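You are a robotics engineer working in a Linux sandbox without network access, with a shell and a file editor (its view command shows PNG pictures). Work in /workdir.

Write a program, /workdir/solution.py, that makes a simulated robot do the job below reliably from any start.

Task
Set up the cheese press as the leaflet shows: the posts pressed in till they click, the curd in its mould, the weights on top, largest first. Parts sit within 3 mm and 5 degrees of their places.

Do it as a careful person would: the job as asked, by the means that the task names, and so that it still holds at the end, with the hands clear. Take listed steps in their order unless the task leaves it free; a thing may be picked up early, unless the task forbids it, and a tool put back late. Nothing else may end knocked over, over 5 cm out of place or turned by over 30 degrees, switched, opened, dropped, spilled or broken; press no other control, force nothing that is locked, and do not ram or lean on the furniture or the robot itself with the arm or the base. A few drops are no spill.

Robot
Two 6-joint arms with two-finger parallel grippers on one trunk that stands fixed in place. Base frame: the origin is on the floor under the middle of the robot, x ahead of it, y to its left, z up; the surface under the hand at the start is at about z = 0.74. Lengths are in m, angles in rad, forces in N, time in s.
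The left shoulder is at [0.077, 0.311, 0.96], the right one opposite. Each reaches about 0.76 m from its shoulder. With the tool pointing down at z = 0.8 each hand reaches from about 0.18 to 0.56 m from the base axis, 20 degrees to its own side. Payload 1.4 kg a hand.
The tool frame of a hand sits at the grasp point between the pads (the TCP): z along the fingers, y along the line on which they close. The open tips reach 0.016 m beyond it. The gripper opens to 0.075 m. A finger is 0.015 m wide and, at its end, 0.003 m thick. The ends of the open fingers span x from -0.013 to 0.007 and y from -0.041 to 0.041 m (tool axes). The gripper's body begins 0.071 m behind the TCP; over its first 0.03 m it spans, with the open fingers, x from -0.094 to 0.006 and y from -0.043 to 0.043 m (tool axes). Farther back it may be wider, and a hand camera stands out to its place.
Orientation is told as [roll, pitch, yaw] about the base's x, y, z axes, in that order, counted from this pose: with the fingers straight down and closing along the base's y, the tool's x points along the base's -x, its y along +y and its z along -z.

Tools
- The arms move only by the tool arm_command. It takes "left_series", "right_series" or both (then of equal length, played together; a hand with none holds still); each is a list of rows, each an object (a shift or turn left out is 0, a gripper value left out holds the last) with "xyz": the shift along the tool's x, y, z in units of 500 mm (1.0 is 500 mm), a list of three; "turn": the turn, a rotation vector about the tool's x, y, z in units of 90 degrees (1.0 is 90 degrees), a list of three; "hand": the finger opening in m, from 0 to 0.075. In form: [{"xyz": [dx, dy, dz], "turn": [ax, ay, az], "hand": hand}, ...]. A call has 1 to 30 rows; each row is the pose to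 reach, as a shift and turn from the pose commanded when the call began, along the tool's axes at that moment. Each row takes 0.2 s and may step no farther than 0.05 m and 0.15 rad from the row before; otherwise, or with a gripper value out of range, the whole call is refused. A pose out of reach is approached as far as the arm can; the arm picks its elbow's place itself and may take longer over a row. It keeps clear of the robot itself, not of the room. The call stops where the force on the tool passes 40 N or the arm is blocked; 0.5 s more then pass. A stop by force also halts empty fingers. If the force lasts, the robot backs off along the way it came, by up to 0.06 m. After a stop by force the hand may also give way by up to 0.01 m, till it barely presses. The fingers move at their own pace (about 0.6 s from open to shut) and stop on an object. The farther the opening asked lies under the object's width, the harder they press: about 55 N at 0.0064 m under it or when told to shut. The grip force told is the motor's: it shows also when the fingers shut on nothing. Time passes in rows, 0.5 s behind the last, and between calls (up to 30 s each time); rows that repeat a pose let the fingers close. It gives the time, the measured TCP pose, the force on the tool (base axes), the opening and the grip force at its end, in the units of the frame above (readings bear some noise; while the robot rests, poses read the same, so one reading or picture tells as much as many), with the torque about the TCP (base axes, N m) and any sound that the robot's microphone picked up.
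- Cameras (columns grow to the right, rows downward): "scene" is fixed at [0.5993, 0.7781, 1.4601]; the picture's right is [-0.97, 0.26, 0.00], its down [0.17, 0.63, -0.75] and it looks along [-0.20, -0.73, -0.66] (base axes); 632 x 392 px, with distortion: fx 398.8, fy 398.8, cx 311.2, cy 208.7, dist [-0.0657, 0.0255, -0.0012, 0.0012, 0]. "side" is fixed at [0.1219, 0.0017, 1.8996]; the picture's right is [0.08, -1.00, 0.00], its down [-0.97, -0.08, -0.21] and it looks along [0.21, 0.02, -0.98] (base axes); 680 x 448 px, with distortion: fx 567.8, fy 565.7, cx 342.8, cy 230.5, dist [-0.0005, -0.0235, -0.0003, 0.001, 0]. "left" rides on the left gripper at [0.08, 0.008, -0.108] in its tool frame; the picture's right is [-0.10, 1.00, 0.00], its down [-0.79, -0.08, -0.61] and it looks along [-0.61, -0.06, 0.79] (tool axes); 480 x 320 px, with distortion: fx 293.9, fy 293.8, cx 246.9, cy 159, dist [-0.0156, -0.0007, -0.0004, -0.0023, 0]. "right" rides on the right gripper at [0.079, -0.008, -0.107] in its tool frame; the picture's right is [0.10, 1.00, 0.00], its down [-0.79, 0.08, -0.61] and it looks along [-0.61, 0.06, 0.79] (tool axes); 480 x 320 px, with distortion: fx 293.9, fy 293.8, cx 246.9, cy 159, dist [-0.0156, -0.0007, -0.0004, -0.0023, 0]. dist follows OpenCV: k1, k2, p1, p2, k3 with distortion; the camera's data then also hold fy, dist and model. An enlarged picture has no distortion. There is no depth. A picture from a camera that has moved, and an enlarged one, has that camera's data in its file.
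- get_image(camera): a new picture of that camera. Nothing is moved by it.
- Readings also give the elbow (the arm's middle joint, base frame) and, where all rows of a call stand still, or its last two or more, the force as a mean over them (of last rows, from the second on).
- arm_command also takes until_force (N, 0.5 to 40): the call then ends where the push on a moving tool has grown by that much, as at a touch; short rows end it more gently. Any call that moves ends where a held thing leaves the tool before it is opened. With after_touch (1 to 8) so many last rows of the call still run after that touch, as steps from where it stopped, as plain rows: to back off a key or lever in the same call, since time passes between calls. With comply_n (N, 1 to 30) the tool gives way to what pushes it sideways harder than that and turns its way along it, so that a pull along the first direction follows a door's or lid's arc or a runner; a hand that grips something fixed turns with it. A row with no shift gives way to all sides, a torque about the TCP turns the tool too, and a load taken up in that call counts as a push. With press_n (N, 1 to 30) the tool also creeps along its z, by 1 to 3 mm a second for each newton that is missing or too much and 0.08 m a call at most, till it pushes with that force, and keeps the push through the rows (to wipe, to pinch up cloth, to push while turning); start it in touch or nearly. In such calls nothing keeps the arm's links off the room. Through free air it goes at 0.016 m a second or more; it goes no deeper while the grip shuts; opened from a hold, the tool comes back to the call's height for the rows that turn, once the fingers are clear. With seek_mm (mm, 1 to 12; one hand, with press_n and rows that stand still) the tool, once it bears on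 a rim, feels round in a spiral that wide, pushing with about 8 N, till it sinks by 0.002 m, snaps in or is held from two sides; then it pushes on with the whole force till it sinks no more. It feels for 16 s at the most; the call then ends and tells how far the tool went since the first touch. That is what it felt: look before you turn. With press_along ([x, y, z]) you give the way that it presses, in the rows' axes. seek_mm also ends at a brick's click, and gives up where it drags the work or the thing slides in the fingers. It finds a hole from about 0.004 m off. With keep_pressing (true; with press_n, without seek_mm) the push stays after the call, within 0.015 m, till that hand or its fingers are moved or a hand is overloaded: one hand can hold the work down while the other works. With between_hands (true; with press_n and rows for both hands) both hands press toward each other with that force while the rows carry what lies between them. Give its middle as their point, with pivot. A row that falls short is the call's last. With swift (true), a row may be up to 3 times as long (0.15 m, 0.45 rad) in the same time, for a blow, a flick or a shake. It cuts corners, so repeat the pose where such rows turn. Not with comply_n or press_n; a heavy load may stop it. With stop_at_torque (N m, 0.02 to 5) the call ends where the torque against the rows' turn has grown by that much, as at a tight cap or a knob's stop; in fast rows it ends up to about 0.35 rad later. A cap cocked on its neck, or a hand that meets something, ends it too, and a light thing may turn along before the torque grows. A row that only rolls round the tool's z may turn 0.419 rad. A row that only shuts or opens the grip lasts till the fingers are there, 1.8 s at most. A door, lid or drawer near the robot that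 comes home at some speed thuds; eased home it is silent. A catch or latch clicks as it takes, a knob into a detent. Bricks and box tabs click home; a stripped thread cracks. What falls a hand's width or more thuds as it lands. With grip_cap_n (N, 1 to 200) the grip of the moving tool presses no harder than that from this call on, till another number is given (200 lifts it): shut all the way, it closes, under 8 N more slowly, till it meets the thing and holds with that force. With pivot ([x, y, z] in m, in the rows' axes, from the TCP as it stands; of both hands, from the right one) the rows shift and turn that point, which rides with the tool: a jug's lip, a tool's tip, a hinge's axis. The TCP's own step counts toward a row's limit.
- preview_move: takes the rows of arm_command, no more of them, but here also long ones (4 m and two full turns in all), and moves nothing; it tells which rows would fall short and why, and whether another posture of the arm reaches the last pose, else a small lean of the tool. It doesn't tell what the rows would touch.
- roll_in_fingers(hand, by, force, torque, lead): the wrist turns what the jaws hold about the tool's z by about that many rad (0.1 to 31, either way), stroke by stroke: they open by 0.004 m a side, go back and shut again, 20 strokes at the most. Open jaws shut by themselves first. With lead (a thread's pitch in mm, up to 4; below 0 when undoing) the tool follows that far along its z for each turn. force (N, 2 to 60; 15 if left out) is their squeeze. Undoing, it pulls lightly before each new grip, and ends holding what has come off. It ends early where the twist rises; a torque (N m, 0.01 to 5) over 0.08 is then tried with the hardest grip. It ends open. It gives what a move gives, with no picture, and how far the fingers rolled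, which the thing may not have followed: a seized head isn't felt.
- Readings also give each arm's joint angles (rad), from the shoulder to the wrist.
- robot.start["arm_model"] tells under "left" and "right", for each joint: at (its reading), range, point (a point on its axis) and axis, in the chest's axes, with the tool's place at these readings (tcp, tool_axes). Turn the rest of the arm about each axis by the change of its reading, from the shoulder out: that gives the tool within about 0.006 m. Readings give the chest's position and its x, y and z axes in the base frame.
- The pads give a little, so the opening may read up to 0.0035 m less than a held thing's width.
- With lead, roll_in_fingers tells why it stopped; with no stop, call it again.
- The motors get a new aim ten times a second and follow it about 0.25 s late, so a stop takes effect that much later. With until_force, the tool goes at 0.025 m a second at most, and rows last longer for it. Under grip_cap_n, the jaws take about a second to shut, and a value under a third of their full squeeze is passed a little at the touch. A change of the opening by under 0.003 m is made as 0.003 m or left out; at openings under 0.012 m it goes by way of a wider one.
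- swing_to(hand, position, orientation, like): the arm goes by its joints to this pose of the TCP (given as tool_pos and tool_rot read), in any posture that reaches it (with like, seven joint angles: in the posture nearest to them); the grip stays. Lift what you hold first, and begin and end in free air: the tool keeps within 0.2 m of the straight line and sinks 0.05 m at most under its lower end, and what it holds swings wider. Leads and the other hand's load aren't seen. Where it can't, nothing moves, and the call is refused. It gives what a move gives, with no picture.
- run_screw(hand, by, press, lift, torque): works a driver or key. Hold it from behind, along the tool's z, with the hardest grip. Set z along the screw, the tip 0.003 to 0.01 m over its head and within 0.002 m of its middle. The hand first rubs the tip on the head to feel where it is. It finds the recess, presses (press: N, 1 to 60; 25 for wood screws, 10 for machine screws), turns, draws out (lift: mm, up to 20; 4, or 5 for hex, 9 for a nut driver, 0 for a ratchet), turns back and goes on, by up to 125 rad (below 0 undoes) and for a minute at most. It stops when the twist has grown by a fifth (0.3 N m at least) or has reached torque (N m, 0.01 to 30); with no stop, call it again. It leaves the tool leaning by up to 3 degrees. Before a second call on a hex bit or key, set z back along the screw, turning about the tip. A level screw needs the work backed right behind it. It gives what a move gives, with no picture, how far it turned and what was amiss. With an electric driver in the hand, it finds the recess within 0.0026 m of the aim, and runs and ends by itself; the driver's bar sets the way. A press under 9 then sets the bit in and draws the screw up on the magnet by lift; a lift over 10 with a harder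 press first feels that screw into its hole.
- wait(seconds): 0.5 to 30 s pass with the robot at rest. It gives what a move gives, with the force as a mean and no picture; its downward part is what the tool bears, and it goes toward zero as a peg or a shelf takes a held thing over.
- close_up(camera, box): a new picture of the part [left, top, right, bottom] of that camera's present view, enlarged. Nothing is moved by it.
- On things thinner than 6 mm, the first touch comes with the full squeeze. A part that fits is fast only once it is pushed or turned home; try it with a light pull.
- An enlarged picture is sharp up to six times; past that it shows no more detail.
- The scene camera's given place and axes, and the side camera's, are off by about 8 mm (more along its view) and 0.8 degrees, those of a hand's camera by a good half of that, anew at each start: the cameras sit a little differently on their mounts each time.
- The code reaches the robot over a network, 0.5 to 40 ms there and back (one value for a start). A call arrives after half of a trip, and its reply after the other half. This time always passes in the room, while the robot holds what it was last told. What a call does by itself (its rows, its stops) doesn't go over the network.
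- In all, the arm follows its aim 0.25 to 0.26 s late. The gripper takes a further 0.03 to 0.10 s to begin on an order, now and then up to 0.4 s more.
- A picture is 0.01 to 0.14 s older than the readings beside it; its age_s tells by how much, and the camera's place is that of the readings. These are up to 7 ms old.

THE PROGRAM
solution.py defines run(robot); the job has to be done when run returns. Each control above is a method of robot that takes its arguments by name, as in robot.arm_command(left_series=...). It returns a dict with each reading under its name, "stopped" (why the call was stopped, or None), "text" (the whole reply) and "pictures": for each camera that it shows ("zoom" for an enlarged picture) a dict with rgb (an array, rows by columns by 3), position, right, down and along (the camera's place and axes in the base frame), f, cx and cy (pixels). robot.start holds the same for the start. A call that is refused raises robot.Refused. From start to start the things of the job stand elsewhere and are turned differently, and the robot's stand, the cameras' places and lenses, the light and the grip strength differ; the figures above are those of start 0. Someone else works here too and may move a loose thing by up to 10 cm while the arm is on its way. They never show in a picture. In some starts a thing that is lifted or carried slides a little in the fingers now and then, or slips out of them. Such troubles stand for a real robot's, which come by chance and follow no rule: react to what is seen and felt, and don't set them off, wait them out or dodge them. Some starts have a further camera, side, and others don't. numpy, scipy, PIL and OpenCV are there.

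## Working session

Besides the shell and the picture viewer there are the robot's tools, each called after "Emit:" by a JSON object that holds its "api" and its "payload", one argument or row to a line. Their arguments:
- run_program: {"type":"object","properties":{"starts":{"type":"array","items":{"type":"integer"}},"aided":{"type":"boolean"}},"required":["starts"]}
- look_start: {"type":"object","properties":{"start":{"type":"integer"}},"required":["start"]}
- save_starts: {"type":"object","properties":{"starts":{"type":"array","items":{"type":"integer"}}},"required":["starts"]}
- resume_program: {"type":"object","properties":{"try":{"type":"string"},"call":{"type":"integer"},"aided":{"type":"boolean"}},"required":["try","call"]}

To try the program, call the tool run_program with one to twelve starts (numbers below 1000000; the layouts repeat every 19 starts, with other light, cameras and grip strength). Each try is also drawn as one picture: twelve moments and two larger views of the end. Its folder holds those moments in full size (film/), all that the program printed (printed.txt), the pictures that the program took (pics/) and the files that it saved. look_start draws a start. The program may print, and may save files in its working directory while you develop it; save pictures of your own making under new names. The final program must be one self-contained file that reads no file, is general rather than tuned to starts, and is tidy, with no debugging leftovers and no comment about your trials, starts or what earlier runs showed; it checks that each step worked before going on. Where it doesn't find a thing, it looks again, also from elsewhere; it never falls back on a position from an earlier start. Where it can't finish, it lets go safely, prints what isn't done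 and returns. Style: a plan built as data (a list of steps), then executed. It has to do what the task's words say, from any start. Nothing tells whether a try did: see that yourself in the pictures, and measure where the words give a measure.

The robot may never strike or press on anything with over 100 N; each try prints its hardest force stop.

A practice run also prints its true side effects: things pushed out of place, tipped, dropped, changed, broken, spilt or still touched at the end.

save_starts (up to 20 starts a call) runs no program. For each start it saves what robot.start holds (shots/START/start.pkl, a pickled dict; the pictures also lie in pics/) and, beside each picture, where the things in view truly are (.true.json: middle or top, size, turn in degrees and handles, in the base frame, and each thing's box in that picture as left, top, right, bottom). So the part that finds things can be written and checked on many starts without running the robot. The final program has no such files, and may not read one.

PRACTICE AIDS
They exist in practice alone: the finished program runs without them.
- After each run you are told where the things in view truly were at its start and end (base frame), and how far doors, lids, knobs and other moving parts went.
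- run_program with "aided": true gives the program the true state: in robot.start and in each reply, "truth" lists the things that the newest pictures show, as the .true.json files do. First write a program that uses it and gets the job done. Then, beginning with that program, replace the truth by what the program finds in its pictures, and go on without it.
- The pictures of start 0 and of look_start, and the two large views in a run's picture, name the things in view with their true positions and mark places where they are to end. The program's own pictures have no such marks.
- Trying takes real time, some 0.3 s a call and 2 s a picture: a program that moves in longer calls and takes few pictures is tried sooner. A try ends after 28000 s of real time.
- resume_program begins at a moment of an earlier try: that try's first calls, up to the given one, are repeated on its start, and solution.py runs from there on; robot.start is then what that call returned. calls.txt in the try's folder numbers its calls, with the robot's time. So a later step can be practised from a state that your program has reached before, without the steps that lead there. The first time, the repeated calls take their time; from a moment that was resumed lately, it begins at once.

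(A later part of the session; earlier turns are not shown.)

```bash
cd /workdir && cat src/i_plan.py src/c_parts.py
```

```text
# ---------------------------------------------------------------- room to move

FLOOR = Thing(box((-200, 1200), (-1000, 1000), (700, BOARD / MM)), np.eye(4))
MAST = (-0.075, 0)
FAR = 0.06
LEVERS = np.array([1, 1, 1, 0.12, 0.12, 0.12])  # from a shift and a turn to the way that the hand sweeps


def clearance(centres, radii, obstacles):
    """For each set of balls: how near it comes to the obstacles, up to FAR."""
    gaps = np.full(centres.shape[:-1], FAR)
    radii = np.broadcast_to(radii, gaps.shape)
    for thing in obstacles:
        close = norm(centres - thing.middle) - radii < thing.shape.size + FAR
        if close.any():
            distances = thing.shape.distance(apply(inv(thing.pose), centres[close]))
            gaps[close] = np.minimum(gaps[close], distances - radii[close])
    return gaps.min(-1)


def limbs(arm, tools):
    """Coarse balls round the upper arm, the forearm, the wrist and the hand: their centres and radii."""
    chain = forward(arm.axis, arm.joints_for(tools))[1]
    shares = np.linspace(0, 1, 6)[:, None]
    links = [chain[..., [i], :] * (1 - shares) + chain[..., [i + 1], :] * shares for i in (0, 1)]
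    hand = np.array([(-44, 0, -166, 45), (-44, 0, -100, 65), (-25, 0, -35, 55), (80, 0, -114, 30)]) * MM
    return np.concatenate(links + [apply(tools, hand[:, :3])], -2), np.r_[[0.055] * 6, [0.045] * 6, hand[:, 3]]


def elbow_room(arm, tools, other=None, other_tool=None):
    """For each pose: how near the hand comes to its own upper arm, and the arm to the mast and the other arm."""
    centres, radii = limbs(arm, tools)
    parts = apply(tools, np.array([(86, 0, -114), (0, 0, 0), (-20, 0, -86)]) * MM)
    room = (norm(parts[..., None, :] - centres[..., None, :6, :]) - 0.075).min((-1, -2))
    room = np.minimum(room, (norm(centres[..., :2] - MAST) - radii - 0.05).min(-1))
    if other:
        theirs, their_radii = limbs(other, other.tool if other_tool is None else other_tool)
        between = norm(centres[..., None, :] - theirs) - radii[:, None] - their_radii
        room = np.minimum(room, between.min((-1, -2)) - 0.012)
    return room


def hand_room(tools, opening, obstacles, touched=()):
    """For each pose: the room round the hand. The fingertips may come close to the things that are touched."""
    balls = hand_balls(round(opening / MM))
    centres, closer = apply(tools, balls[:, :3]), np.interp(balls[:, 2], (-0.075, -0.03), (0, 9 * MM))
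    return np.minimum(clearance(centres, balls[:, 3], obstacles), clearance(centres, balls[:, 3] - closer, touched))


def load_room(arm, tools, obstacles):
    """For each pose: the room round an arm's hand as it is now, and round what it holds."""
    obstacles = [thing for thing in obstacles if thing is not arm.held]
    room = hand_room(tools, arm.opening, obstacles)
    if arm.held:
        room = np.minimum(room, clearance(apply(tools @ arm.grip, arm.held.shape.skin), 0, obstacles))
    return room


def above(arm, T, level):
    """A pose raised to a level, and drawn toward the shoulder as far as the arm needs. Where that serves,
    it is drawn along the gap between the fingers."""
    inward, along = unit((arm.axis - T[:3, 3]) * [1, 1, 0]), unit(np.cross(Z, T[:3, 1]))
    if abs(along @ inward) > 0.7:
        inward = along * np.sign(along @ inward)
    tools = pose(np.outer(np.arange(0, 0.15, 0.01), inward)) @ raised(T, max(level - T[2, 3], 0))
    return tools[(arm.leeway(tools) > 0.03).argmax()]


def clear_above(arm, T, obstacles):
    """A pose itself if a hand and its load have room there; else the lowest one over it where they have."""
    tools = [T] + [above(arm, T, T[2, 3] + rise) for rise in np.arange(0.01, 0.13, 0.01)]
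    room = np.minimum(load_room(arm, np.array(tools), obstacles), 0.02)
    return tools[np.where(arm.leeway(np.array(tools)) > -0.01, room, -1).argmax()]


def path_to(arm, goal, obstacles, other, wanted=0.03):
    """The poses to go through so that the arm and what it holds come to a goal with room to spare, if any.
    A narrow place is left upward and entered from above."""
    def room(tools):
        free = np.minimum(load_room(arm, tools, obstacles), elbow_room(arm, tools, other) + 0.01)
        return np.where(arm.leeway(tools) > -0.01, free, -1)

    def shortfall(route):
        """The largest share of the room asked for that a route lacks."""
        stops = [start] + route
        tools = np.vstack([arm.between(a, b, np.linspace(0, 1, 3 + int(norm(gap(a, b) * LEVERS) / 0.014)))
                           for a, b in zip(stops, stops[1:])])
        asked = [own - 2 * MM + 0.15 * norm(tools[:, :3, 3] - T[:3, 3]) for T, own in zip((start, end), rooms)]
        asked = np.minimum(np.min(asked, axis=0), wanted)
        return ((asked - room(tools)) / np.maximum(asked, 0.01)).max()

    def routes():
        yield [end]
        levels = np.arange(min(start[2, 3], end[2, 3]) + 0.03, 1.12, 0.03)
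        for level in levels:
            yield [above(arm, T, level) for T in (start, end) if T[2, 3] < level] + [end]
        for level, share, radius in itertools.product(levels[::2], (0.5, 0.25, 0.75), (0.3, 0.22, 0.38)):
            bearing = arm.bearing(start[:3, 3]) * (1 - share) + arm.bearing(end[:3, 3]) * share
            via = arm.station(radius, arm.outward * bearing / DEG, 0, 15, level)
            yield [above(arm, start, level), via, above(arm, end, level), end]

    if arm.leeway(goal) < 0:
        return None
    here = arm.tool
    start, end = clear_above(arm, here, obstacles), clear_above(arm, goal, obstacles)
    rooms = room(np.array([start, end]))
    best = np.inf, None
    for route in routes():
        best = min(best, (shortfall(route), route), key=by_score)
        if best[0] <= 0:
            break
    return [start] * (start is not here) + best[1] + [goal] * (end is not goal) if best[0] < 0.6 else None


def vantages(arm, target, distance, heading, tilt, obstacles, other, other_tool=None):
    """Free poses from which a camera has a target in view, those nearest to the one asked for first."""
    farther, turned, tilted = (grid.ravel() for grid in np.meshgrid(
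        np.arange(-0.06, 0.15, 0.02), np.arange(-90, 91, 15) * DEG, np.arange(-30, 36, 5) * DEG))
    tools = arm.viewpoint(target, distance + farther, heading + turned, tilt + tilted)
    tools = tools[np.argsort(np.hypot(farther / 0.03, np.hypot(turned / (25 * DEG), tilted / (10 * DEG))))]
    tools = tools[arm.leeway(tools) > 0.06]
    if len(tools):
        tools = tools[(hand_room(tools, OPEN, obstacles) > 0.035) & (elbow_room(arm, tools) > 0.025)
                      & (elbow_room(arm, tools, other, other_tool) > 0.025)]
    return tools


def in_view(arm, tools, points, blocks):
    """For each pose: the share of some points that the blocks do not hide from the hand's camera."""
    blocks, every = [(thing, 2 * MM) for thing in blocks], np.ones(len(points), bool)
    return np.array([unhidden(points, apply(tool, arm.mount[:3, 3]), blocks, every).mean() for tool in tools])


# ---------------------------------------------------------------- grasps

@dataclass
class Hold:
    """How a part is taken, in millimetres: the point at a depth along the tool's z lies at one of the heights
    on the part and at one of the offsets from its axis."""
    width: float
    opening: float
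    force: float
    depth: float
    heights: tuple
    offsets: tuple = (0,)
    weight: float = 0             # in newtons, where it makes the arm sag
    wobble: tuple = (1.5, 2, 1.5)  # degrees by which one look may correct its lie in the fingers
    uneven: bool = False          # its outline does not tell how it is tilted

    @property
    def release(self):
        return min(self.width + 12, 75)

    @property
    def play(self):
        """How far the part may be from where it is thought to be in the fingers."""
        return spread((2, 0.7, 2), 0.03 if self.uneven else self.wobble)

    def tools(self, tilts):
        """The tool's poses in the part's frame."""
        choices = list(itertools.product(tilts, self.heights, self.offsets))
        axes = pointing(0.0, np.array([tilt for tilt, _, _ in choices]))
        anchors = np.array([(0, offset, height) for _, height, offset in choices])
        return pose((anchors - self.depth * axes[..., 2]) * MM, axes)


HOLDS = {DISH: Hold(2.5, 17, 30, 10, (17,), (-46.2, 46.2)), MOULD: Hold(59, 75, 14, 2, (44,)),
         CURD: Hold(50, 68, 1.5, 9, (29,), uneven=True),
         FOLLOWER: Hold(16, 32, 25, 9, (20,)), PUSHER: Hold(40, 58, 25, 7, (24,)),
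         POST: Hold(14, 32, 200, 0, (80, 68, 95, 110), wobble=(1, 0.3, 1)),
         PLATE: Hold(14, 36, 200, 0, (60, 75), weight=3.2),
         LARGE: Hold(58, 75, 200, 6, (18,), weight=4.3), MIDDLE: Hold(50, 70, 200, 6, (18,), weight=3.3),
         SMALL: Hold(42, 62, 200, 6, (18,), weight=2.3)}
SPINS = pose(axes=about(Z, np.arange(48) * np.pi / 24))


def rate(arm, frame, tools, rises, opening, obstacles, touched):
    """How good it is, up to 1, to hold a part at a frame by each of the tool's poses under each spin,
    and to move up from there by each of the rises."""
    poses = np.array([raised(frame, rise) @ SPINS @ tools[:, None] for rise in rises])
    obstacles = [thing for thing in obstacles if thing not in touched]
    scores = np.minimum(arm.leeway(poses).min(0) / 0.2, 1)
    for level in poses:
        kept = scores > 0
        if kept.any():
            room = np.minimum(hand_room(level[kept], opening, obstacles, touched), elbow_room(arm, level[kept]))
            scores[kept] = np.minimum(scores[kept], room / 0.012)
    return scores - 0.04 * np.abs(arm.joints_for(poses[0])[..., 4:]).sum(-1)


@dataclass
class Site:
    """Where a part is to be let go, from how high it comes down there, and what it is set on or in."""
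    pose: np.ndarray
    rise: float
    hosts: list
    aligned: bool = False  # it fits only as the pose is turned, or half a turn from that
    watched = True         # the hand's camera should have the part's foot in view

    def rate(self, arm, part, tools, obstacles):
        """The scores of the tool's poses under each spin."""
        others = [thing for thing in obstacles if thing is not part]
        touched = [thing for thing in self.hosts if thing is not part] + [Thing(part.shape, self.pose)]
        return rate(arm, self.pose, tools, (0, self.rise), HOLDS[part.shape].release * MM, others, touched)

    def outlook(self, arm, part, tools, obstacles):
        """The best score here that each of the tool's poses allows, for each spin at which the part is taken."""
        scores = self.rate(arm, part, tools, obstacles)
        if self.aligned:
            return np.maximum(scores, np.roll(scores, len(SPINS) // 2, axis=1))
        return scores.max(1, keepdims=True)


@dataclass
class Shove:
    """A push straight down on a part where it stands among its hosts."""
    force: float
    hosts: list
    watched = False

    def outlook(self, arm, part, tools, obstacles):
        """How freely the joints can be led for the push. The robot keeps even its commands clear of its body."""
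        joints = arm.joints_for(part.pose @ SPINS @ tools[:, None])
        led = joints + give(joints, self.force)
        room = hand_room(forward(arm.axis, led)[0], HOLDS[part.shape].width * MM, [PLATFORM])
        return np.minimum(0.5 + np.minimum(leeway(led) / 0.3, room / 0.03), 1) - 0.3 * norm(led - joints)


@dataclass
class Grasp:
    score: float
    arm: Arm
    tool: np.ndarray  # in the part's frame


def plan_grasp(arm, part, site, obstacles):
    """The best way for an arm to take a part and to set it on a site, or to shove it."""
    hold = HOLDS[part.shape]
    tools = hold.tools(np.arange(-50, 71, 5) * DEG)
    taking = rate(arm, part.pose, tools, (0, 0.025, 0.055), hold.opening * MM, obstacles, {FLOOR, part, *site.hosts})
    setting = site.outlook(arm, part, tools, obstacles)
    awkward = 0.15 * np.abs(np.arcsin(tools[:, 0, 2]) - 12 * DEG) + 3 * np.maximum(tools[:, 2, 3] - 0.08, 0)
    foot = inv(tools @ arm.mount)[:, :3, 3]
    awkward += np.maximum(-foot[:, 1] / foot[:, 2] - 0.45, 0) * site.watched
    scores = np.minimum(taking, setting) + 0.1 * (taking + setting - 2) - awkward[:, None]
    choice, spin = np.unravel_index(scores.argmax(), scores.shape)
    return Grasp(scores.max(), arm, SPINS[spin] @ tools[choice])


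def plan_spin(arm, site, obstacles):
    """The best spin, on a site, of the part that an arm holds. Being in reach counts most."""
    tool = inv(arm.grip)
    scores = site.rate(arm, arm.held, tool[None], obstacles)[0] + 10 * (arm.leeway(site.pose @ SPINS @ tool) > 0.03)
    choices = (0, len(SPINS) // 2) if site.aligned else range(len(SPINS))
    return SPINS[max(choices, key=scores.__getitem__)]


# ---------------------------------------------------------------- the press and the hand

def bored(radius, height, bore):
    """A ring with chamfered edges."""
    return Lathe([(bore, 2), (10, 0), (radius - 0.8, 0), (radius, 0.8), (radius, height - 0.8),
                  (radius - 0.8, height), (10, height), (bore, height - 2), (bore, 2)], creases=(5, 7))


TABLE, BOARD = 0.74, 0.749
HOLES = [(x, y) for x in (-82, 82) for y in (-52, 52)]
RACK_HOLES = [(0, y) for y in (-90, -30, 30, 90)]

BASE = Slab(210, 150, 35, [(0, 0, 49)] + [(x, y, 6.7) for x, y in HOLES])
DISH = Lathe([(0, 0), (46.5, 0), (47.5, 1), (47.5, 22), (45, 22), (45, 4), (34.5, 4), (34.5, 10), (32.4, 10),
              (30.25, 4), (0, 4)], creases=(3, 4, 7, 8))
MOULD = Lathe([(0, 0), (29.5, 0), (29.5, 56), (27.9, 56), (27.9, 2), (0, 2)], creases=(2, 3))
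CURD = Lathe([(0, 0), (22.5, 0), (24.5, 4), (25, 12), (25, 25), (24.5, 33), (22.5, 37), (0, 37)], creases=(6,))
FOLLOWER = Lathe([(0, 0), (25.5, 0), (25.5, 8), (8, 8), (8, 23), (6, 27), (0, 27)], creases=(2, 5))
PUSHER = bored(20, 32, 8.7)
POST = Lathe([(0, 0), (5, 0), (6.3, 3), (6.3, 24.9), (7, 25), (7, 127), (5.8, 134), (3.5, 139), (0, 139)],
             creases=(4, 7))
BRASS = 25 * MM  # the length of a post's foot
PEG = Lathe([(0, 0), (7, 0), (7, 78), (4.5, 86), (0, 86)], creases=(3,))
PLATE = Group((Slab(200, 140, 14, [(x, y, 8.5) for x, y in HOLES]), (0, 0, 0)), (PEG, (0, 0, 14)))
LARGE, MIDDLE, SMALL = (bored(radius, 26.3, 7.9) for radius in (29, 25, 21))
RACK = Slab(30, 220, 22)

# Colours as a picture's tones give them: green, log(red / green), log(blue / green); and how far each may be off.
BLACK = (135, 0, 0), (35, 0.05, 0.05)
COLOURS = {DISH: ((138, -0.23, 0.2), (40, 0.12, 0.08)), MOULD: ((192, 0, -0.025), (50, 0.05, 0.05)),
           CURD: ((235, 0.025, -0.135), (40, 0.05, 0.05)), FOLLOWER: ((245, 0, -0.01), (35, 0.05, 0.05)),
           PUSHER: ((138, 0.125, -0.11), (30, 0.05, 0.06)), LARGE: BLACK, MIDDLE: BLACK, SMALL: BLACK}

PLATFORM = Thing(box((-100, 170), (-435, 435), (790, 855)), np.eye(4))


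def leaflet_behind(x):
    """The room that the leaflet may take up, leaning back behind the things that reach out to x."""
    near = x / MM + 45
    side = (near, 740), (near + 135, 1010), (near + 400, 1010), (near + 400, 740)
    return Thing(Convex([(x, y, z) for y in (-300, 300) for x, z in side]), np.eye(4))


# A finger's cross-sections in the tool frame: z, the x of its far edge, its thickness. Its near face is at x = 7.
FINGER = [(16, -7, 2.3), (6, -13, 3.6), (-5, -22, 5.6), (-15, -31, 7.9), (-25, -41, 12.1), (-35, -51, 16.3),
          (-46, -64, 20), (-56, -90, 23), (-68, -92, 23)]

# The edges of the open fingers that their own camera sees against the room.
OPEN_FINGERS = Wire(*(line for side in (-1, 1) for line in (
    [(7, side * (37.5 + out), z) for z, out in ((12, 2.5), (8, 3.5), (2, 4.6), (-12, 7.1), (-19, 9.6), (-35, 16.3))],
    [(x, side * 37.5, z) for x, z in ((-6.4, 9), (-9.9, 5), (-14.6, 0), (-18.7, -6), (-27.7, -20))])))


@lru_cache(maxsize=None)
def hand_shape(opening_mm):
    pieces = [box((-94, 6), (-50, 50), (-101, -71)), box((-78, -10), (-32, 32), (-200, -101)),
              box((-10, 60), (-8, 8), (-124, -114))]
    for side, (first, last) in itertools.product((-1, 1), ((0, 3), (2, 6), (5, 9))):
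        pieces.append(Convex([(x, side * (opening_mm / 2 + out), z) for z, far, thickness in FINGER[first:last]
                              for x, out in ((7, 0), (7, thickness), (far, 0), (far, thickness))]))
    return Group(*((piece, (0, 0, 0)) for piece in pieces))


@lru_cache(maxsize=None)
def hand_balls(opening_mm):
    """Balls (x, y, z, radius) that fill the fingers, the gripper's body, the wrist and, last, the camera."""
    balls = []
    for side, (z, far, thickness) in itertools.product((-1, 1), FINGER):
        radius = thickness / 2
        for x in np.linspace(far + radius, 7 - radius, 2 + int((7 - far) / (thickness + 8))):
            balls.append((x, side * (opening_mm / 2 + radius), min(z, 16 - radius), radius))
    balls += [(x, y, -86, 15) for x in np.linspace(-79, -7, 5) for y in np.linspace(-36, 36, 5)]
    balls += [(-44, 0, z, 40) for z in (-125, -165)]
    balls += [(x, 0, -118, 10) for x in (5, 25, 45, 65)] + [(86, 0, -114, 22)]
    return np.array(balls) * MM
```

```bash
cd /workdir && ls runs/032_start158 runs/032_start158/film; tail -50 runs/032_start158/notes.txt | cut -c1-220; cat runs/032_start158/printed.txt | tail -30 | cut -c1-250
```

```text
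runs/032_start158:
calls.txt
film
film.png
log.pkl
notes.txt
pics
printed.txt
sol.py
solution.py

runs/032_start158/film:
00_0s.png
01_36s.png
02_90s.png
03_166s.png
04_236s.png
05_330s.png
06_505s.png
07_701s.png
08_868s.png
09_1021s.png
10_1260s.png
11_1434s.png
#743 meas 151/163 202/210 165/175 0/0 26/26 18/18 0/0 23/28 0/0 hand [-0.4  0.8 -1.7] off [-0.7  0.2 40.9] lean 0.1
#752 settled [ 0.   0.4 -0.3]
#754 meas 126/130 157/162 0/0 0/0 23/31 3/4 hand [ 1.2 -0.3  2.7] off [ 1.3 -0.7  5.5] lean 0.1
#756 settled [-0.6  0.3 -0.1]
#758 meas 125/130 155/164 0/0 0/0 24/33 4/4 hand [ 0.6 -0.5  0.1] off [ 1.2 -0.6  2.8] lean 0.3
#762 settled [-0.7 -0.1  0.1]
#764 meas 126/131 164/167 0/0 0/0 26/33 6/6 hand [ 0.4 -0.8 -0.7] off [ 1.  -0.8  1.8] lean 0.5
#766 settled [-0.6  0.1  0.7]
#768 meas 128/133 172/175 0/0 0/0 26/33 6/6 hand [ 0.3 -0.6 -0. ] off [ 0.9 -0.7  1.8] lean 0.5
#771 down [0.8 1.  2.2] F [ 0.6 -0.2 -1. ]
#773 meas 133/137 174/176 0/0 0/0 24/32 6/6 hand [ 0.4 -0.9 -0.4] off [ 1.1 -0.   1.7] lean 0.6
#777 insp 117/117 189/197 0/0 0/0 15/19 5/6 hand [-1.4  1.4  0.1] off [1.1 0.  1.8] lean 0.2
#777 ===== Put the large weight
#780 spot q 0.90 [-1.  -0.3  0.1] lean 0.3 z 749.4
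#780 grasp right score 0.72 tilt 45 h 22
#783 spot q 0.93 [-1.8 -0.1  0. ] lean 0.2 z 749.4
#786 spot q 0.84 [ 0.8  0.  -0.5] lean 0.2 z 748.8
#787 closed 57.0 mm 57.0 N
#794 meas 103/108 32/38 0/0 0/0 52/56 139/149 hand [ 0.3 -0.9  0.2] off [  0.2  -2.8 116.8] lean 0.6
#798 settled [0.3 0.5 0.1]
#800 meas 101/106 48/50 0/0 0/0 62/67 132/137 hand [ 1.  -0.3  0.6] off [ 2.2 -1.  90. ] lean 0.4
#805 settled [ 0.3  0.2 -0.8]
#807 meas 104/106 52/53 0/0 0/0 62/68 132/135 hand [ 0.1 -0.2 -1. ] off [ 1.1 -0.7 89.3] lean 0.4
#827 settled [ 0.4 -0.3  1.6]
#829 meas 73/75 41/42 0/0 0/0 94/109 55/57 hand [2.5 1.2 0.8] off [1.3 0.7 2.1] lean 0.7
#835 settled [-0.1 -0.2  0.9]
#837 meas 61/63 29/30 0/0 0/0 98/114 59/60 hand [-0.4  0.7 -0.7] off [-0.4  0.7  0.9] lean 0.3
#838 down [ 0.1 -0.1  0.9] F [ 1.7  1.8 -2.2]
#840 meas 61/63 29/30 0/0 0/0 98/114 59/60 hand [-0.5  0.8  0. ] off [-0.4  0.7  1. ] lean 0.4
#844 insp 80/91 71/80 0/0 0/0 122/125 91/93 hand [-0.1  0.8  0.2] off [0.3 0.8 0.7] lean 1.4
#844 ===== Put the middle weight
#847 spot q 0.91 [-0.3 -0.1  1.5] lean 11.5 z 748.5
#847 grasp right score 0.42 tilt 45 h 22
#850 spot q 0.92 [ 0.6  1.1 -1.8] lean 11.6 z 746.7
#854 spot q 0.92 [-0.5  1.4 -0. ] lean 11.8 z 746.7
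#856 closed 49.6 mm 57.2 N
   #857 {'stopped': 'stopped in row 5 (right hand): the held thing left the tool; the commanded pose is now the measured one'}
#858 trouble it slipped out of the right hand
#864 base [-0.9 -0.6 -0.   0.   0.   4.4]
#867 spot q 0.83 [-10.   -2.3  -4.7] lean 0.3 z 743.9
#867 grasp right score 0.71 tilt 45 h 22
#870 spot q 0.94 [-1.1  0.6 -1.6] lean 0.2 z 742.4
#876 spot q 0.93 [-3.9 -0.7 -1. ] lean 0.2 z 741.3
#878 closed 48.8 mm 56.7 N
   #882 {'stopped': 'stopped in row 8 (right hand): the held thing left the tool; the commanded pose is now the measured one', 'heard': 'thud'}
#883 trouble it slipped out of the right hand
#888 base [-0.9 -0.6 -0.   0.  -0.   4.2]
#891 spot q 0.09 [5.4 6.2 3.2] lean 21.5 z 753.1
#897 searched the middle weight
#904 searched the middle weight
Trying to press post 2 in till it clicks: it is not where it was.
Trying to put the middle weight in its place: it slipped out of the right hand.
Trying to put the middle weight in its place: it slipped out of the right hand.
Stopped: the middle weight is not to be found. Not done: put the middle weight in its place; put the small weight in its place
calls 1007 real 2064 cpu 171
```

View /workdir/runs/032_start158/film.png

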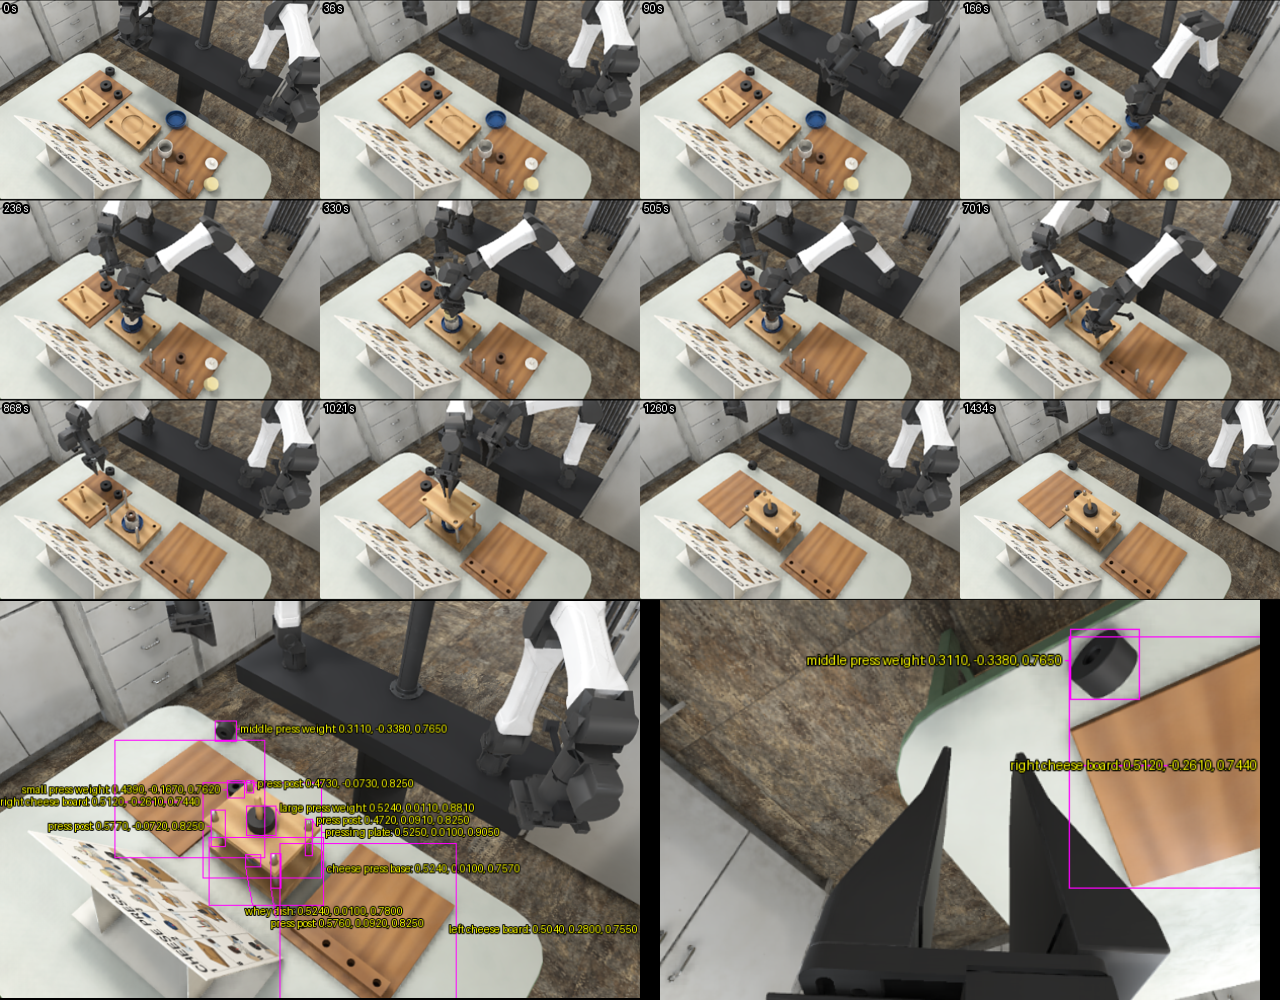

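```bash
cd /workdir && cat t39.py; cat devlog.py; sed -n 850,895p runs/032_start158/calls.txt | cut -c1-200
```

```text
import pickle,sys,numpy as np
np.set_printoptions(precision=1,suppress=True,linewidth=220)
d=pickle.load(open(sys.argv[1]+'/log.pkl','rb'));C=d['calls']
keys=sys.argv[4].split(',')
for i in range(int(sys.argv[2]),int(sys.argv[3])):
    n,kw,r=C[i-1]
    s='%d %s'%(i,n[:5])
    if 'left_tool_pos' in r:
        side='left' if 'left_series' in kw else 'right'
        s+=' %s n%d t%.0f pos %s F %s'%(side[0],len(kw.get(side+'_series',[])),r['t'],np.array(r[side+'_tool_pos'])*1e3,np.array(r[side+'_force']))
        if r.get('stopped'): s+=' STOP'
    for t in r.get('truth') or []:
        if any(k in t['name'] for k in keys): s+=' | %s %s y%.0f'%(t['name'][:9],(np.array(t['centre'])*1e3).round().astype(int),t['yaw'])
    print(s)
import pickle as _pickle, time as _time, traceback as _tb
_L = open('notes.txt', 'w')
def _say(*a): print(*a, file=_L, flush=True)
np.set_printoptions(precision=1, suppress=True, linewidth=200)
class Logged:
    def __init__(s, robot):
        s._r = robot; s.start = robot.start; s.Refused = robot.Refused; s.calls = []
    def __getattr__(s, name):
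        f = getattr(s._r, name)
        def call(**kw):
            try: r = f(**kw)
            except s.Refused as e:
                s.calls.append((name, kw, {'refused': str(e)})); raise
            d = dict(r)
            if d.get('pictures'): d['pictures'] = {k: {a: b for a, b in p.items() if a != 'rgb'} for k, p in d['pictures'].items()}
            s.calls.append((name, kw, d))
            odd = {k: v for k, v in d.items() if name != 'close_up' and v and not k.startswith(('left_', 'right_', 'chest', 'text', 'pictures', 'truth')) and k != 't' and 'joints allow' not in k and 'so far' not in k}
            if odd: _say('   #%d' % len(s.calls), {k: str(v)[:110] for k, v in odd.items() if not k.startswith('stopped in')})
            return r
        return call
_K = np.array([1e3] * 3 + [57.3] * 3)
def _note(self, kind, *a):
    n = '#%d' % len(self.arms[0].robot.calls)
    if kind == 'spot': _say(n, 'spot q %.2f' % a[0], (a[2].middle - a[1].middle) * 1e3, 'lean %.1f z %.1f' % (lean(a[2].pose) / DEG, a[2].place[2] * 1e3))
    elif kind == 'closed': _say(n, 'closed %.1f mm %.1f N' % (a[0].opening * 1e3, a[0].reply[a[0].side + '_finger_force']))
    elif kind == 'grasp': _say(n, 'grasp', a[0].arm.side, 'score %.2f tilt %.0f h %.0f' % (a[0].score, np.degrees(np.arcsin(a[0].tool[2, 0])) * -1, a[0].tool[2, 3] * 1e3))
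    elif kind == 'grip':
        g = gap(a[2], a[0].grip) * _K
        if norm(g) > 4 or a[1] < 0.7: _say(n, 'grip q %.2f' % a[1], g, 'open %.1f' % (a[0].opening * 1e3))
    elif kind == 'measure':
        arm, step, m, things, views, hand = a; part = things[0]
        _say(n, 'meas' if arm.held else 'insp', ' '.join('%d/%d' % tuple(m.count(t, [v])) for t in things[:3] for v in views), 'hand', (gap(hand.pose, arm.tool) * _K)[:3],
             'off', (part.place - self.seat(step)[:3, 3]) * 1e3, 'lean %.1f' % (lean(part.pose) / DEG))
    elif kind == 'settled': _say(n, 'settled', a[0][:3] * 1e3)
    elif kind == 'down': _say(n, kind, (apply(a[0].tool, a[0].grip[:3, 3]) - self.seat(a[1])[:3, 3]) * 1e3, 'F', np.array(a[0].reply[a[0].side + '_force']))
    elif kind == 'step': _say(n, '=====', type(a[0]).__name__, getattr(a[0], 'part', 'mould again'))
    elif kind == 'learnt':
        _say(' '.join('%s %s/%.0f' % (k, (t.middle * 1e3).round().astype(int), lean(t.pose) / DEG) for k, t in self.things.items()))
    else: _say(n, kind, *[x for x in a if isinstance(x, (str, float, int, np.ndarray))])
Workplace.note = _note
_run = run
def run(robot):
    r = Logged(robot); t = _time.time(); c = _time.process_time()
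    try: _run(r)
    except Exception: print('CRASH', _tb.format_exc()[-200:]); _say(_tb.format_exc())
    finally:
        print('calls', len(r.calls), 'real', round(_time.time() - t), 'cpu', round(_time.process_time() - c))
        _pickle.dump({'start': r.start, 'calls': r.calls}, open('log.pkl', 'wb'))
850 1193.8 s close_up
851 1195.4 s arm_command
852 1196.7 s arm_command
853 1197.9 s arm_command
854 1197.9 s close_up
855 1199.1 s arm_command
856 1200.6 s arm_command
857 1202.0 s arm_command
858 1202.8 s swing_to
859 1204.3 s arm_command
860 1205.8 s arm_command
861 1207.8 s arm_command
862 1211.5 s arm_command
863 1215.4 s arm_command
864 1215.4 s close_up
865 1219.4 s arm_command
866 1223.0 s arm_command
867 1223.0 s close_up
868 1225.2 s arm_command
869 1229.4 s arm_command
870 1229.4 s close_up
871 1231.3 s arm_command
872 1232.4 s arm_command
873 1234.2 s arm_command
874 1235.3 s arm_command
875 1236.4 s arm_command
876 1236.5 s close_up
877 1237.7 s arm_command
878 1239.2 s arm_command
879 1241.6 s arm_command
880 1242.7 s arm_command
881 1242.7 s close_up
882 1245.6 s arm_command
883 1246.3 s swing_to
884 1247.9 s arm_command
885 1249.2 s arm_command
886 1252.1 s arm_command
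887 1256.0 s arm_command
888 1256.0 s close_up
889 1260.0 s arm_command
890 1262.2 s arm_command
891 1262.3 s close_up
892 1265.6 s arm_command
893 1265.7 s close_up
894 1268.5 s arm_command
895 1268.5 s close_up
```

```bash
cd /workdir && cat src/f_arm.py src/e_vision.py
```

```text
# ---------------------------------------------------------------- an arm

PICTURE = np.array([480, 320])
OPEN = 0.075


class Arm:
    """Poses that go in and out of an arm are true ones: its readings and commands pass through its calibration."""

    def __init__(self, robot, side):
        self.robot, self.side = robot, side
        self.outward = 1 if side == 'left' else -1
        self.axis = np.array(robot.start['chest position']) + [0.06, 0.3 * self.outward, 0]
        self.errors = np.zeros(7)   # of the joints, see sagged
        self.stand = np.eye(4)      # from where the arm is said to stand to where it does
        self.drift = np.eye(4)      # what pictures near the press have added to the calibration
        self.lead = np.zeros(6)     # how far the joints' commands run ahead to make up for friction
        self.held = None            # the thing in the fingers
        self.grip = None            # its pose in the tool frame
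        self.adrift = False         # a stop has changed the commanded pose
        self.sounds = ''
        self.take(robot.start)
        self.aim = self.reading
        self.lens = View(robot.start['pictures'][side])
        self.told_mount = self.mount = inv(self.reading) @ self.lens.pose

    def take(self, reply):
        self.reply = reply
        swivel, shoulder, _, elbow, wrist, yaw, roll = reply[f'{self.side}_joint angles']
        mirror = self.outward
        self.joints = np.array([-mirror * swivel, shoulder, elbow, wrist, mirror * (yaw - np.pi / 2), mirror * roll])
        self.reading = forward(self.axis, self.joints)[0]
        self.opening = reply[f'{self.side}_gripper_width']
        self.sounds += str(reply.get('heard') or '')
        if self.held:
            self.held.pose = self.tool @ self.grip

    @property
    def tool(self):
        return self.tool_at(self.joints)

    @property
    def hand(self):
        return Thing(hand_shape(round(self.opening / MM)), self.tool)

    @property
    def load(self):
        return HOLDS[self.held.shape].weight if self.held else 0

    def strained(self, limit):
        """Tell whether something keeps the tool by more than this from going sideways or down as commanded."""
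        x, y, z = gap(self.aim, forward(self.axis, self.joints - give(self.joints, self.load))[0])[:3]
        return norm([x, y, min(z, 0)]) > limit + 2 * MM * self.load

    def tool_at(self, joints):
        return self.drift @ self.stand @ forward(self.axis, sagged(joints, self.errors))[0]

    def joints_for(self, T):
        return sagged(backward(self.axis, inv(self.drift @ self.stand) @ T), -self.errors)

    def leeway(self, T):
        return leeway(self.joints_for(T))

    def bearing(self, place):
        return np.arctan2(place[..., 1] - self.axis[1], place[..., 0] - self.axis[0])

    def station(self, radius, bearing, roll, tilt, height=0.98):
        """A pose about the shoulder. Bearing and roll are in degrees toward the arm's own side."""
        bearing, roll = self.outward * bearing * DEG, self.outward * roll * DEG
        place = self.axis * [1, 1, 0] + [radius * np.cos(bearing), radius * np.sin(bearing), height]
        return pose(place, pointing(bearing + roll, tilt * DEG))

    def viewpoint(self, target, distance, heading, tilt):
        """The tool's pose that has the target in the part of the picture that is free of the fingers."""
        ray = self.mount[:3, :3] @ [0, -0.21, 0.978]
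        axes = pointing(heading, tilt)
        back = self.mount[:3, 3] + np.multiply.outer(distance, ray)
        return pose(target - (axes @ back[..., None])[..., 0], axes)

    def play(self, rows, **options):
        """Send rows; it is a trouble if they are stopped or fall short."""
        self.take(self.robot.arm_command(**{f'{self.side}_series': rows}, **options))
        stopped = self.reply['stopped']
        if not stopped and not any('out of reach' in key for key in self.reply):
            return
        self.aim, self.lead, self.adrift = self.reading, np.zeros(6), True
        self.relax()
        if not stopped:
            raise NoWay(f'the {self.side} arm fell short')
        if 'left the tool' in stopped:
            self.lose()
        raise Stopped(f'the {self.side} arm was stopped')

    def relax(self):
        """Where it is not known what pose stands commanded, command the very one that the arm is at."""
        place, axes, joints = (list(self.reply[f'{self.side}_{key}'])
                               for key in ('tool_pos', 'tool_rot', 'joint angles'))
        with suppress(self.robot.Refused):
            if self.adrift:
                reply = self.robot.swing_to(hand=self.side, position=place, orientation=axes, like=joints)
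                self.aim, self.adrift = self.reading, False
                self.take(reply)

    def lose(self):
        """Give up what was held as fallen straight down."""
        if self.held:
            self.held.pose[2, 3], self.held = BOARD, None
        raise Trouble(f'it slipped out of the {self.side} hand')

    def follow(self, aims):
        for begin in range(0, len(aims), 30):
            steps = inv(self.aim) @ aims[begin:begin + 30]
            turns = Rotation.from_matrix(steps[:, :3, :3]).as_rotvec()
            self.play([{'xyz': (step[:3, 3] / 0.5).tolist(), 'turn': (turned / (np.pi / 2)).tolist()}
                       for step, turned in zip(steps, turns)])
            self.aim = self.aim @ steps[-1]

    def move(self, *goals, pace=1.0, rows=2):
        """Go through the goals: straight where the tool hardly turns, else by the joints."""
        aims = [self.aim]
        for goal in goals:
            joints = self.joints_for(goal)
            joints = np.clip(joints - give(joints, self.load) + self.lead, *JOINT_RANGE.T)
            start, end = aims[-1], forward(self.axis, joints)[0]
            probe = self.between(start, end, np.linspace(0, 1, 13))
            hops = np.array([gap(b, a) for a, b in zip(probe, probe[1:])])
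            swept = np.abs(np.diff(backward(self.axis, probe), axis=0)).max()
            length = 12 * max(norm(hops[:, :3]).max() / 0.04, norm(hops[:, 3:]).max() / 0.12, swept / 0.14) / pace
            for count in itertools.count(rows):
                speeds = np.minimum(0.3 * np.minimum(np.arange(1, count + 1), np.arange(count, 0, -1)), 1)
                if speeds.sum() >= length:
                    break
            aims.extend(self.between(start, end, np.cumsum(speeds) / speeds.sum()))
        self.follow(np.array(aims[1:]))

    def between(self, start, end, shares):
        change = gap(end, start)
        if norm(change[3:]) < 0.15 and norm(change[:2]) < 0.06:
            steps = np.outer(shares, change)
            return pose(start[:3, 3] + steps[:, :3], turn(steps[:, 3:]) @ start[:3, :3])
        start, end = backward(self.axis, start), backward(self.axis, end)
        return forward(self.axis, start + np.outer(shares, end - start))[0]

    def miss(self, goal):
        """The shift and turn that the foot of what is held, or else the tool, lacks of its goal."""
        point = pose(self.grip[:3, 3] if self.held else 0 * Z)
        return gap(goal @ point, self.tool @ point)

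    def correct(self, goal, miss, spared):
        """Lead the joints so as to make up for most of a miss. A small turn is spared and left to friction."""
        point = pose(self.grip[:3, 3] if self.held else 0 * Z)
        change = 0.8 * np.r_[miss[:3], miss[3:] * max(0, 1 - spared / (norm(miss[3:]) + 1e-9))]
        self.lead = self.lead + self.joints_for(nudged(goal @ point, change) @ inv(point)) - self.joints_for(goal)

    def settle(self, goal, sideways, upward, tries, askew=1.3 * DEG):
        """Go to a goal and correct till the readings are within the tolerances; give the miss that is left."""
        if self.leeway(goal) < -0.01:
            raise NoWay(f'the {self.side} arm does not reach')
        for attempt in itertools.count(1):
            self.move(goal, pace=0.5, rows=3)
            miss = self.miss(goal)
            if self.strained(15 * MM) and norm(miss[:3]) > 5 * MM:
                self.lead = np.zeros(6)
                raise Stopped(f'the {self.side} hand is held back')
            if attempt == tries or (norm(miss[:2]) < sideways and abs(miss[2]) < upward and norm(miss[3:]) < askew):
                return miss
            self.correct(goal, miss, askew / 3)

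    def descend(self, goals):
        """Go down through goals that lie a few millimetres apart; tell whether the hand kept up with them."""
        lead, lags = self.lead, []
        for goal in goals:
            self.move(goal, pace=0.5, rows=3)
            miss = self.miss(goal)
            lags.append(-miss[2])
            if lags[-1] > np.median(lags[-4:-1] or lags) + 6 * MM:
                self.lead = lead
                return False
            self.correct(goal, miss * [1, 1, 0, 1, 1, 1], 0.5 * DEG)
        return True

    def push(self, force):
        """Press straight down with about this force, and ease off. Each soft joint is led by what it will give."""
        joints, lead = backward(self.axis, self.aim), give(self.joints, force)
        rising = np.linspace(0, 1, 3 + min(int(np.abs(lead).sum() / 0.06), 7))[1:]
        shares = np.r_[rising, 1, 1, 1, rising[::-1], 0]
        self.follow(forward(self.axis, np.clip(joints + np.outer(shares, lead), *JOINT_RANGE.T))[0])

    def set_fingers(self, opening, **options):
        with suppress(NoWay):
            self.play([{'hand': float(np.clip(opening, 0, OPEN))}] + [{}] * 3, **options)

    def shut(self, force):
        """Shut the fingers with a force. A very light grip often comes out wrong, and is then taken anew."""
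        self.set_fingers(0, grip_cap_n=force)
        for wider in np.tile((4, 7, 5.5, 6.5), 4) * MM:
            if force > 5 or 0.8 * force < self.reply[f'{self.side}_finger_force'] < 2.2 * force:
                return
            self.set_fingers(self.opening + wider)
            self.set_fingers(0)

    def look(self, points=None):
        """A picture from the hand's camera: all of its view, or enlarged to hold the points."""
        middle, size = PICTURE / 2, 1.0
        if points is not None:
            self.lens.pose = self.tool @ self.mount
            pixels = np.clip(self.lens.project(points), 0, PICTURE)
            size = np.clip(((np.ptp(pixels, axis=0) + 24) / PICTURE).max(), 0.25, 1)
            middle = np.clip((pixels.min(0) + pixels.max(0)) / 2, size * PICTURE / 2, PICTURE - size * PICTURE / 2)
        frame = np.r_[middle - size * PICTURE / 2, middle + size * PICTURE / 2].round().astype(int)
        view = View(self.robot.close_up(camera=self.side, box=frame.tolist())['pictures']['zoom'])
        view.joints, view.hand = self.joints, self.hand.shape
        return self.locate(view)

    def locate(self, view):
        view.pose, view.mount = self.tool_at(view.joints) @ self.mount, self.mount
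        return view


# ---------------------------------------------------------------- fitting outlines to pictures

class View:
    """An undistorted picture with the pose of its camera, and the hand that carries the camera."""

    def __init__(self, picture):
        self.rgb = picture['rgb']
        self.focal, self.centre = picture['f'], np.array([picture['cx'], picture['cy']])
        axes = Rotation.from_matrix(np.c_[picture['right'], picture['down'], picture['along']]).as_matrix()
        self.pose = pose(picture['position'], axes)
        self.tones = cv2.GaussianBlur(np.sqrt(self.rgb.astype(np.float32) + 8) * 16, (0, 0), 0.8)
        self.joints = self.hand = self.mount = None
        self.ignored = ()  # things of which it shows too little to be trusted

    @property
    def place(self):
        return self.pose[:3, 3]

    def project(self, points):
        local = apply(inv(self.pose), points)
        return local[..., :2] / np.maximum(local[..., 2:], 1e-3) * self.focal + self.centre

    def scale(self, point):
        """Pixels to a metre at a point."""
        return self.focal / max((point - self.place) @ self.pose[:3, 2], 0.03)

    def on_level(self, pixels, height):
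        rays = np.c_[(pixels - self.centre) / self.focal, np.ones(len(pixels))] @ self.pose[:3, :3].T
        return self.place + rays * (height - self.place[2]) / np.minimum(rays[:, 2:], -0.05)

    def sample(self, image, pixels):
        pixels = pixels.astype(np.float32)
        return cv2.remap(image, pixels[..., 0], pixels[..., 1], cv2.INTER_LINEAR, borderMode=cv2.BORDER_REPLICATE)

    def sees(self, points, others=()):
        pixels = self.project(points)
        seen = ((pixels > 4) & (pixels < np.array(self.rgb.shape[1::-1]) - 5)).all(1)
        blocks = [(thing, 0.7 * MM) for thing in others]
        if self.hand:
            blocks.append((Thing(self.hand, self.pose @ inv(self.mount)), 1.5 * MM))
        return seen & unhidden(points, self.place, blocks, seen)


def unhidden(points, eye, blocks, asked):
    """Which of the points asked for are behind none of the blocks: things, each grown by a margin."""
    free = asked.copy()
    way = points - eye
    for thing, margin in blocks:
        towards = thing.middle - eye
        nearest = way * np.clip(way @ towards / (way * way).sum(1), 0, 1)[:, None]
        close = np.flatnonzero(free & (norm(nearest - towards) < thing.shape.size + margin))
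        if len(close):
            back = inv(thing.pose)
            free[close] = ~thing.shape.hides(apply(back, points[close]), apply(back, eye), margin)
    return free


def outline(thing, view, others=()):
    """Points on a thing's visible edges (in its own frame), their pixels, and the edges' normals in the picture."""
    eye = apply(inv(thing.pose), view.place)
    points, tangents = thing.shape.edges(eye, 6 / view.scale(thing.middle))
    shown = view.sees(apply(thing.pose, points), [other for other in others if other is not thing])
    shown[shown] = ~thing.shape.hides(points[shown], eye, -0.1 * MM)
    points, tangents = points[shown], tangents[shown]
    pixels = view.project(apply(thing.pose, points))
    along = view.project(apply(thing.pose, points + 0.1 * MM * tangents)) - pixels
    return points, pixels, along[:, ::-1] * [-1, 1] / (norm(along)[:, None] + 1e-12)


def crossings(view, pixels, normals, reach):
    """Along each normal, the offsets and strengths of the picture's edges that run across it."""
    offsets = np.arange(-reach - 2, reach + 3)
    across = pixels[:, None] + offsets[:, None] * normals[:, None]
    left, middle, right = (view.sample(view.tones, across + side * normals[:, None, ::-1] * [1, -1])
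                           for side in (-1.5, 0, 1.5))
    mean = (left + middle + right) / 3
    slope = norm(mean[:, 2:] - mean[:, :-2]) / 2
    before, at, after = slope[:, :-2], slope[:, 1:-1], slope[:, 2:]
    strength = at - norm(left - right)[:, 2:-2] / 3
    peak = (at >= before) & (at > after) & (strength > 0.8)
    exact = offsets[2:-2] + peak * 0.5 * (before - after) / np.minimum(before - 2 * at + after, -1e-6)
    return exact, strength * peak


@dataclass
class Freedom:
    """Things and views that may move together, by about sigma along and round the axes of a frame."""
    members: list
    frame: np.ndarray
    sigma: np.ndarray


@dataclass
class Match:
    found: dict              # for each thing and view, the edge points that were found and that were looked for
    information: np.ndarray  # the inverse covariance of the freedoms

    def count(self, thing, views=None):
        counts = [count for (t, view), count in self.found.items() if t is thing and (not views or view in views)]
        return np.sum(counts + [(0, 0)], axis=0)

    def quality(self, thing, views=None):
        found, sought = self.count(thing, views)
        return found / (sought + 5)

    def worst(self, thing):
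        """The quality in the view that bears a thing out least."""
        return min([(found + 4) / (sought + 5) for (t, _), (found, sought) in self.found.items() if t is thing] or [0])


def fit(things, views, freedoms, others=(), reach=5 * MM):
    """Move the members of the freedoms till the things' outlines lie on the edges in the views."""
    others = set(things) | set(others)
    weights = np.concatenate([freedom.sigma for freedom in freedoms]) ** -2.0
    moved = np.zeros(len(weights))
    widths = [reach]
    while widths[-1] > 0.35 * MM:
        widths.append(widths[-1] / 1.6)
    for width in widths:
        traces = []
        for thing, view in itertools.product(things, views):
            points, pixels, normals = outline(thing, view, others)
            if len(points) and thing not in view.ignored:
                blur = max(1.2, width * view.scale(thing.middle))
                traces.append((thing, view, points, pixels, normals, blur,
                               *crossings(view, pixels, normals, int(2 * blur + 2))))
        for _ in range(3):
            information, pull, found = np.diag(weights), -weights * moved, {}
            for thing, view, points, pixels, normals, blur, offsets, strengths in traces:
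                world = apply(thing.pose, points)
                local = apply(inv(view.pose), world)
                misses = offsets - ((view.project(world) - pixels) * normals).sum(1)[:, None]
                best = (strengths / (strengths + 6) * np.exp(-0.5 * (misses / blur) ** 2)).argmax(1)
                miss, strength = (values[np.arange(len(best)), best] for values in (misses, strengths))
                trust = strength / (strength + 4) * np.clip(1 - (miss / 2 / blur) ** 2, 0, 1) ** 2 / blur ** 2
                shift = np.c_[normals, -(normals * local[:, :2]).sum(1) / local[:, 2]] * view.focal / local[:, 2:]
                shift = shift @ view.pose[:3, :3].T
                slopes = np.zeros((len(points), len(freedoms), 6))
                for i, freedom in enumerate(freedoms):
                    sign = (thing in freedom.members) - (view in freedom.members)
                    if sign:
                        axes, origin = freedom.frame[:3, :3], freedom.frame[:3, 3]
                        slopes[:, i] = sign * np.c_[shift @ axes, np.cross(world - origin, shift) @ axes]
                slopes = slopes.reshape(len(points), -1)
                information += slopes.T @ (slopes * trust[:, None])
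                pull += slopes.T @ (trust * miss)
                found[thing, view] = ((np.abs(miss) < 1.1 * blur) & (strength > 1.2)).sum(), len(points)
            change = np.linalg.solve(information, pull)
            moved += change
            for freedom, step in zip(freedoms, change.reshape(-1, 6)):
                motion = freedom.frame @ pose(step[:3], turn(step[3:])) @ inv(freedom.frame)
                freedom.frame = motion @ freedom.frame
                for member in freedom.members:
                    member.pose = motion @ member.pose
    return Match(found, information)


def loose(thing, shift, angle):
    """The freedom of one thing about its middle, along the room's axes."""
    return Freedom([thing], pose(thing.middle), spread(shift, angle))


def borne_out(things, view, others):
    """How many points of some things' outlines a view shows."""
    eye = copy.copy(view)
    match = fit(things, [eye], [Freedom([eye], eye.pose, spread(2, 0.4))], others, 4 * MM)
    return sum(match.count(thing)[0] for thing in things)


def slide(thing, view, others=(), reach=15 * MM):
    """The shift across a view, within reach, that lays a thing's outline best on the picture's edges."""
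    points, pixels, normals = outline(thing, view, others)
    if len(points) < 10:
        return np.zeros(3)
    scale = view.scale(thing.middle)
    step = max(1.5, reach * scale / 14)
    steps = np.arange(-reach * scale // step, reach * scale // step + 1) * step
    shifts = np.stack(np.meshgrid(steps, steps), -1).reshape(-1, 2)
    smooth = cv2.GaussianBlur(view.tones, (0, 0), 0.6 * step)
    gx, gy = (view.sample(cv2.Sobel(smooth, -1, *order, scale=step / 16), pixels[:, None] + shifts)
              for order in ((1, 0), (0, 1)))
    nx, ny = normals.T[..., None, None]
    strength = np.maximum(norm(gx * nx + gy * ny) - 2 * norm(gx * ny - gy * nx), 0)
    score = (strength / (strength + 3)).mean(0) * (1 - 0.1 * (norm(shifts) / (reach * scale)) ** 2)
    return view.pose[:3, :2] @ shifts[score.argmax()] / scale


def edge_slide(thing, views, others, offsets):
    """Of some shifts along a thing's own axis, the one that lays its outline best on the pictures' edges."""
    def support(offset):
        moved, total = Thing(thing.shape, thing.pose @ pose(Z * offset)), 0
        for view in views:
            points, pixels, normals = outline(moved, view, others)
            if len(points):
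                strengths = crossings(view, pixels, normals, round(max(1.5, MM * view.scale(moved.middle))))[1].max(1)
                total += (strengths / (strengths + 3) - 0.35).sum()
        return total

    return max(offsets, key=support)


def brass_slide(post, views, others):
    """The shift along a post's axis that lays its foot on brass and its shaft on steel in the pictures."""
    heights, brassy = np.arange(-45, 80, 0.5) * MM, 0
    for view in views:
        facing = unit(apply(inv(post.pose), view.place) * [1, 1, 0]) * POST.radius
        points = apply(post.pose, facing + np.outer(heights, Z))
        red, _, blue = view.sample(view.tones, view.project(points)[None])[0].T
        brassy = brassy + np.clip((np.log(red / blue) - 0.53) / 0.15, -1, 1) * view.sees(points, others)
    offsets = np.arange(-45, 45, 0.5) * MM
    levels = heights - offsets[:, None]
    expected = ((levels > 3 * MM) & (levels < BRASS + 10 * MM)) * np.sign(BRASS - levels)
    return offsets[(expected @ brassy - 0.05 * np.abs(offsets) / MM).argmax()]


def refit(thing, views, others, frame, sigma, swings):
    """Follow a thing that may have slid along its axis or swung about a frame's y axis; give the fit's quality."""
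    others = [other for other in others if other is not thing]

    def fitted(start, reach):
        trial = Thing(thing.shape, start)
        return trial, fit([trial], views, [Freedom([trial], frame, sigma)], others, reach)

    best = -1, None
    for angle in swings:
        trial, match = fitted(frame @ pose(axes=about(Y, angle)) @ inv(frame) @ thing.pose, 4 * MM)
        slid = (brass_slide(trial, views, others) if thing.shape is POST
                else edge_slide(trial, views, others, np.arange(-39, 7, 1.5) * MM))
        if abs(slid) > 2 * MM:
            moved, again = fitted(trial.pose @ pose(Z * slid), 2.5 * MM)
            if thing.shape is POST or again.count(moved) @ [1, -0.5] > match.count(trial) @ [1, -0.5]:
                trial, match = moved, again
        best = max(best, (match.quality(trial) - 0.06 * bool(angle), trial.pose), key=by_score)
        if match.worst(trial) > 0.72:
            break
    quality, thing.pose = best
    return quality
```

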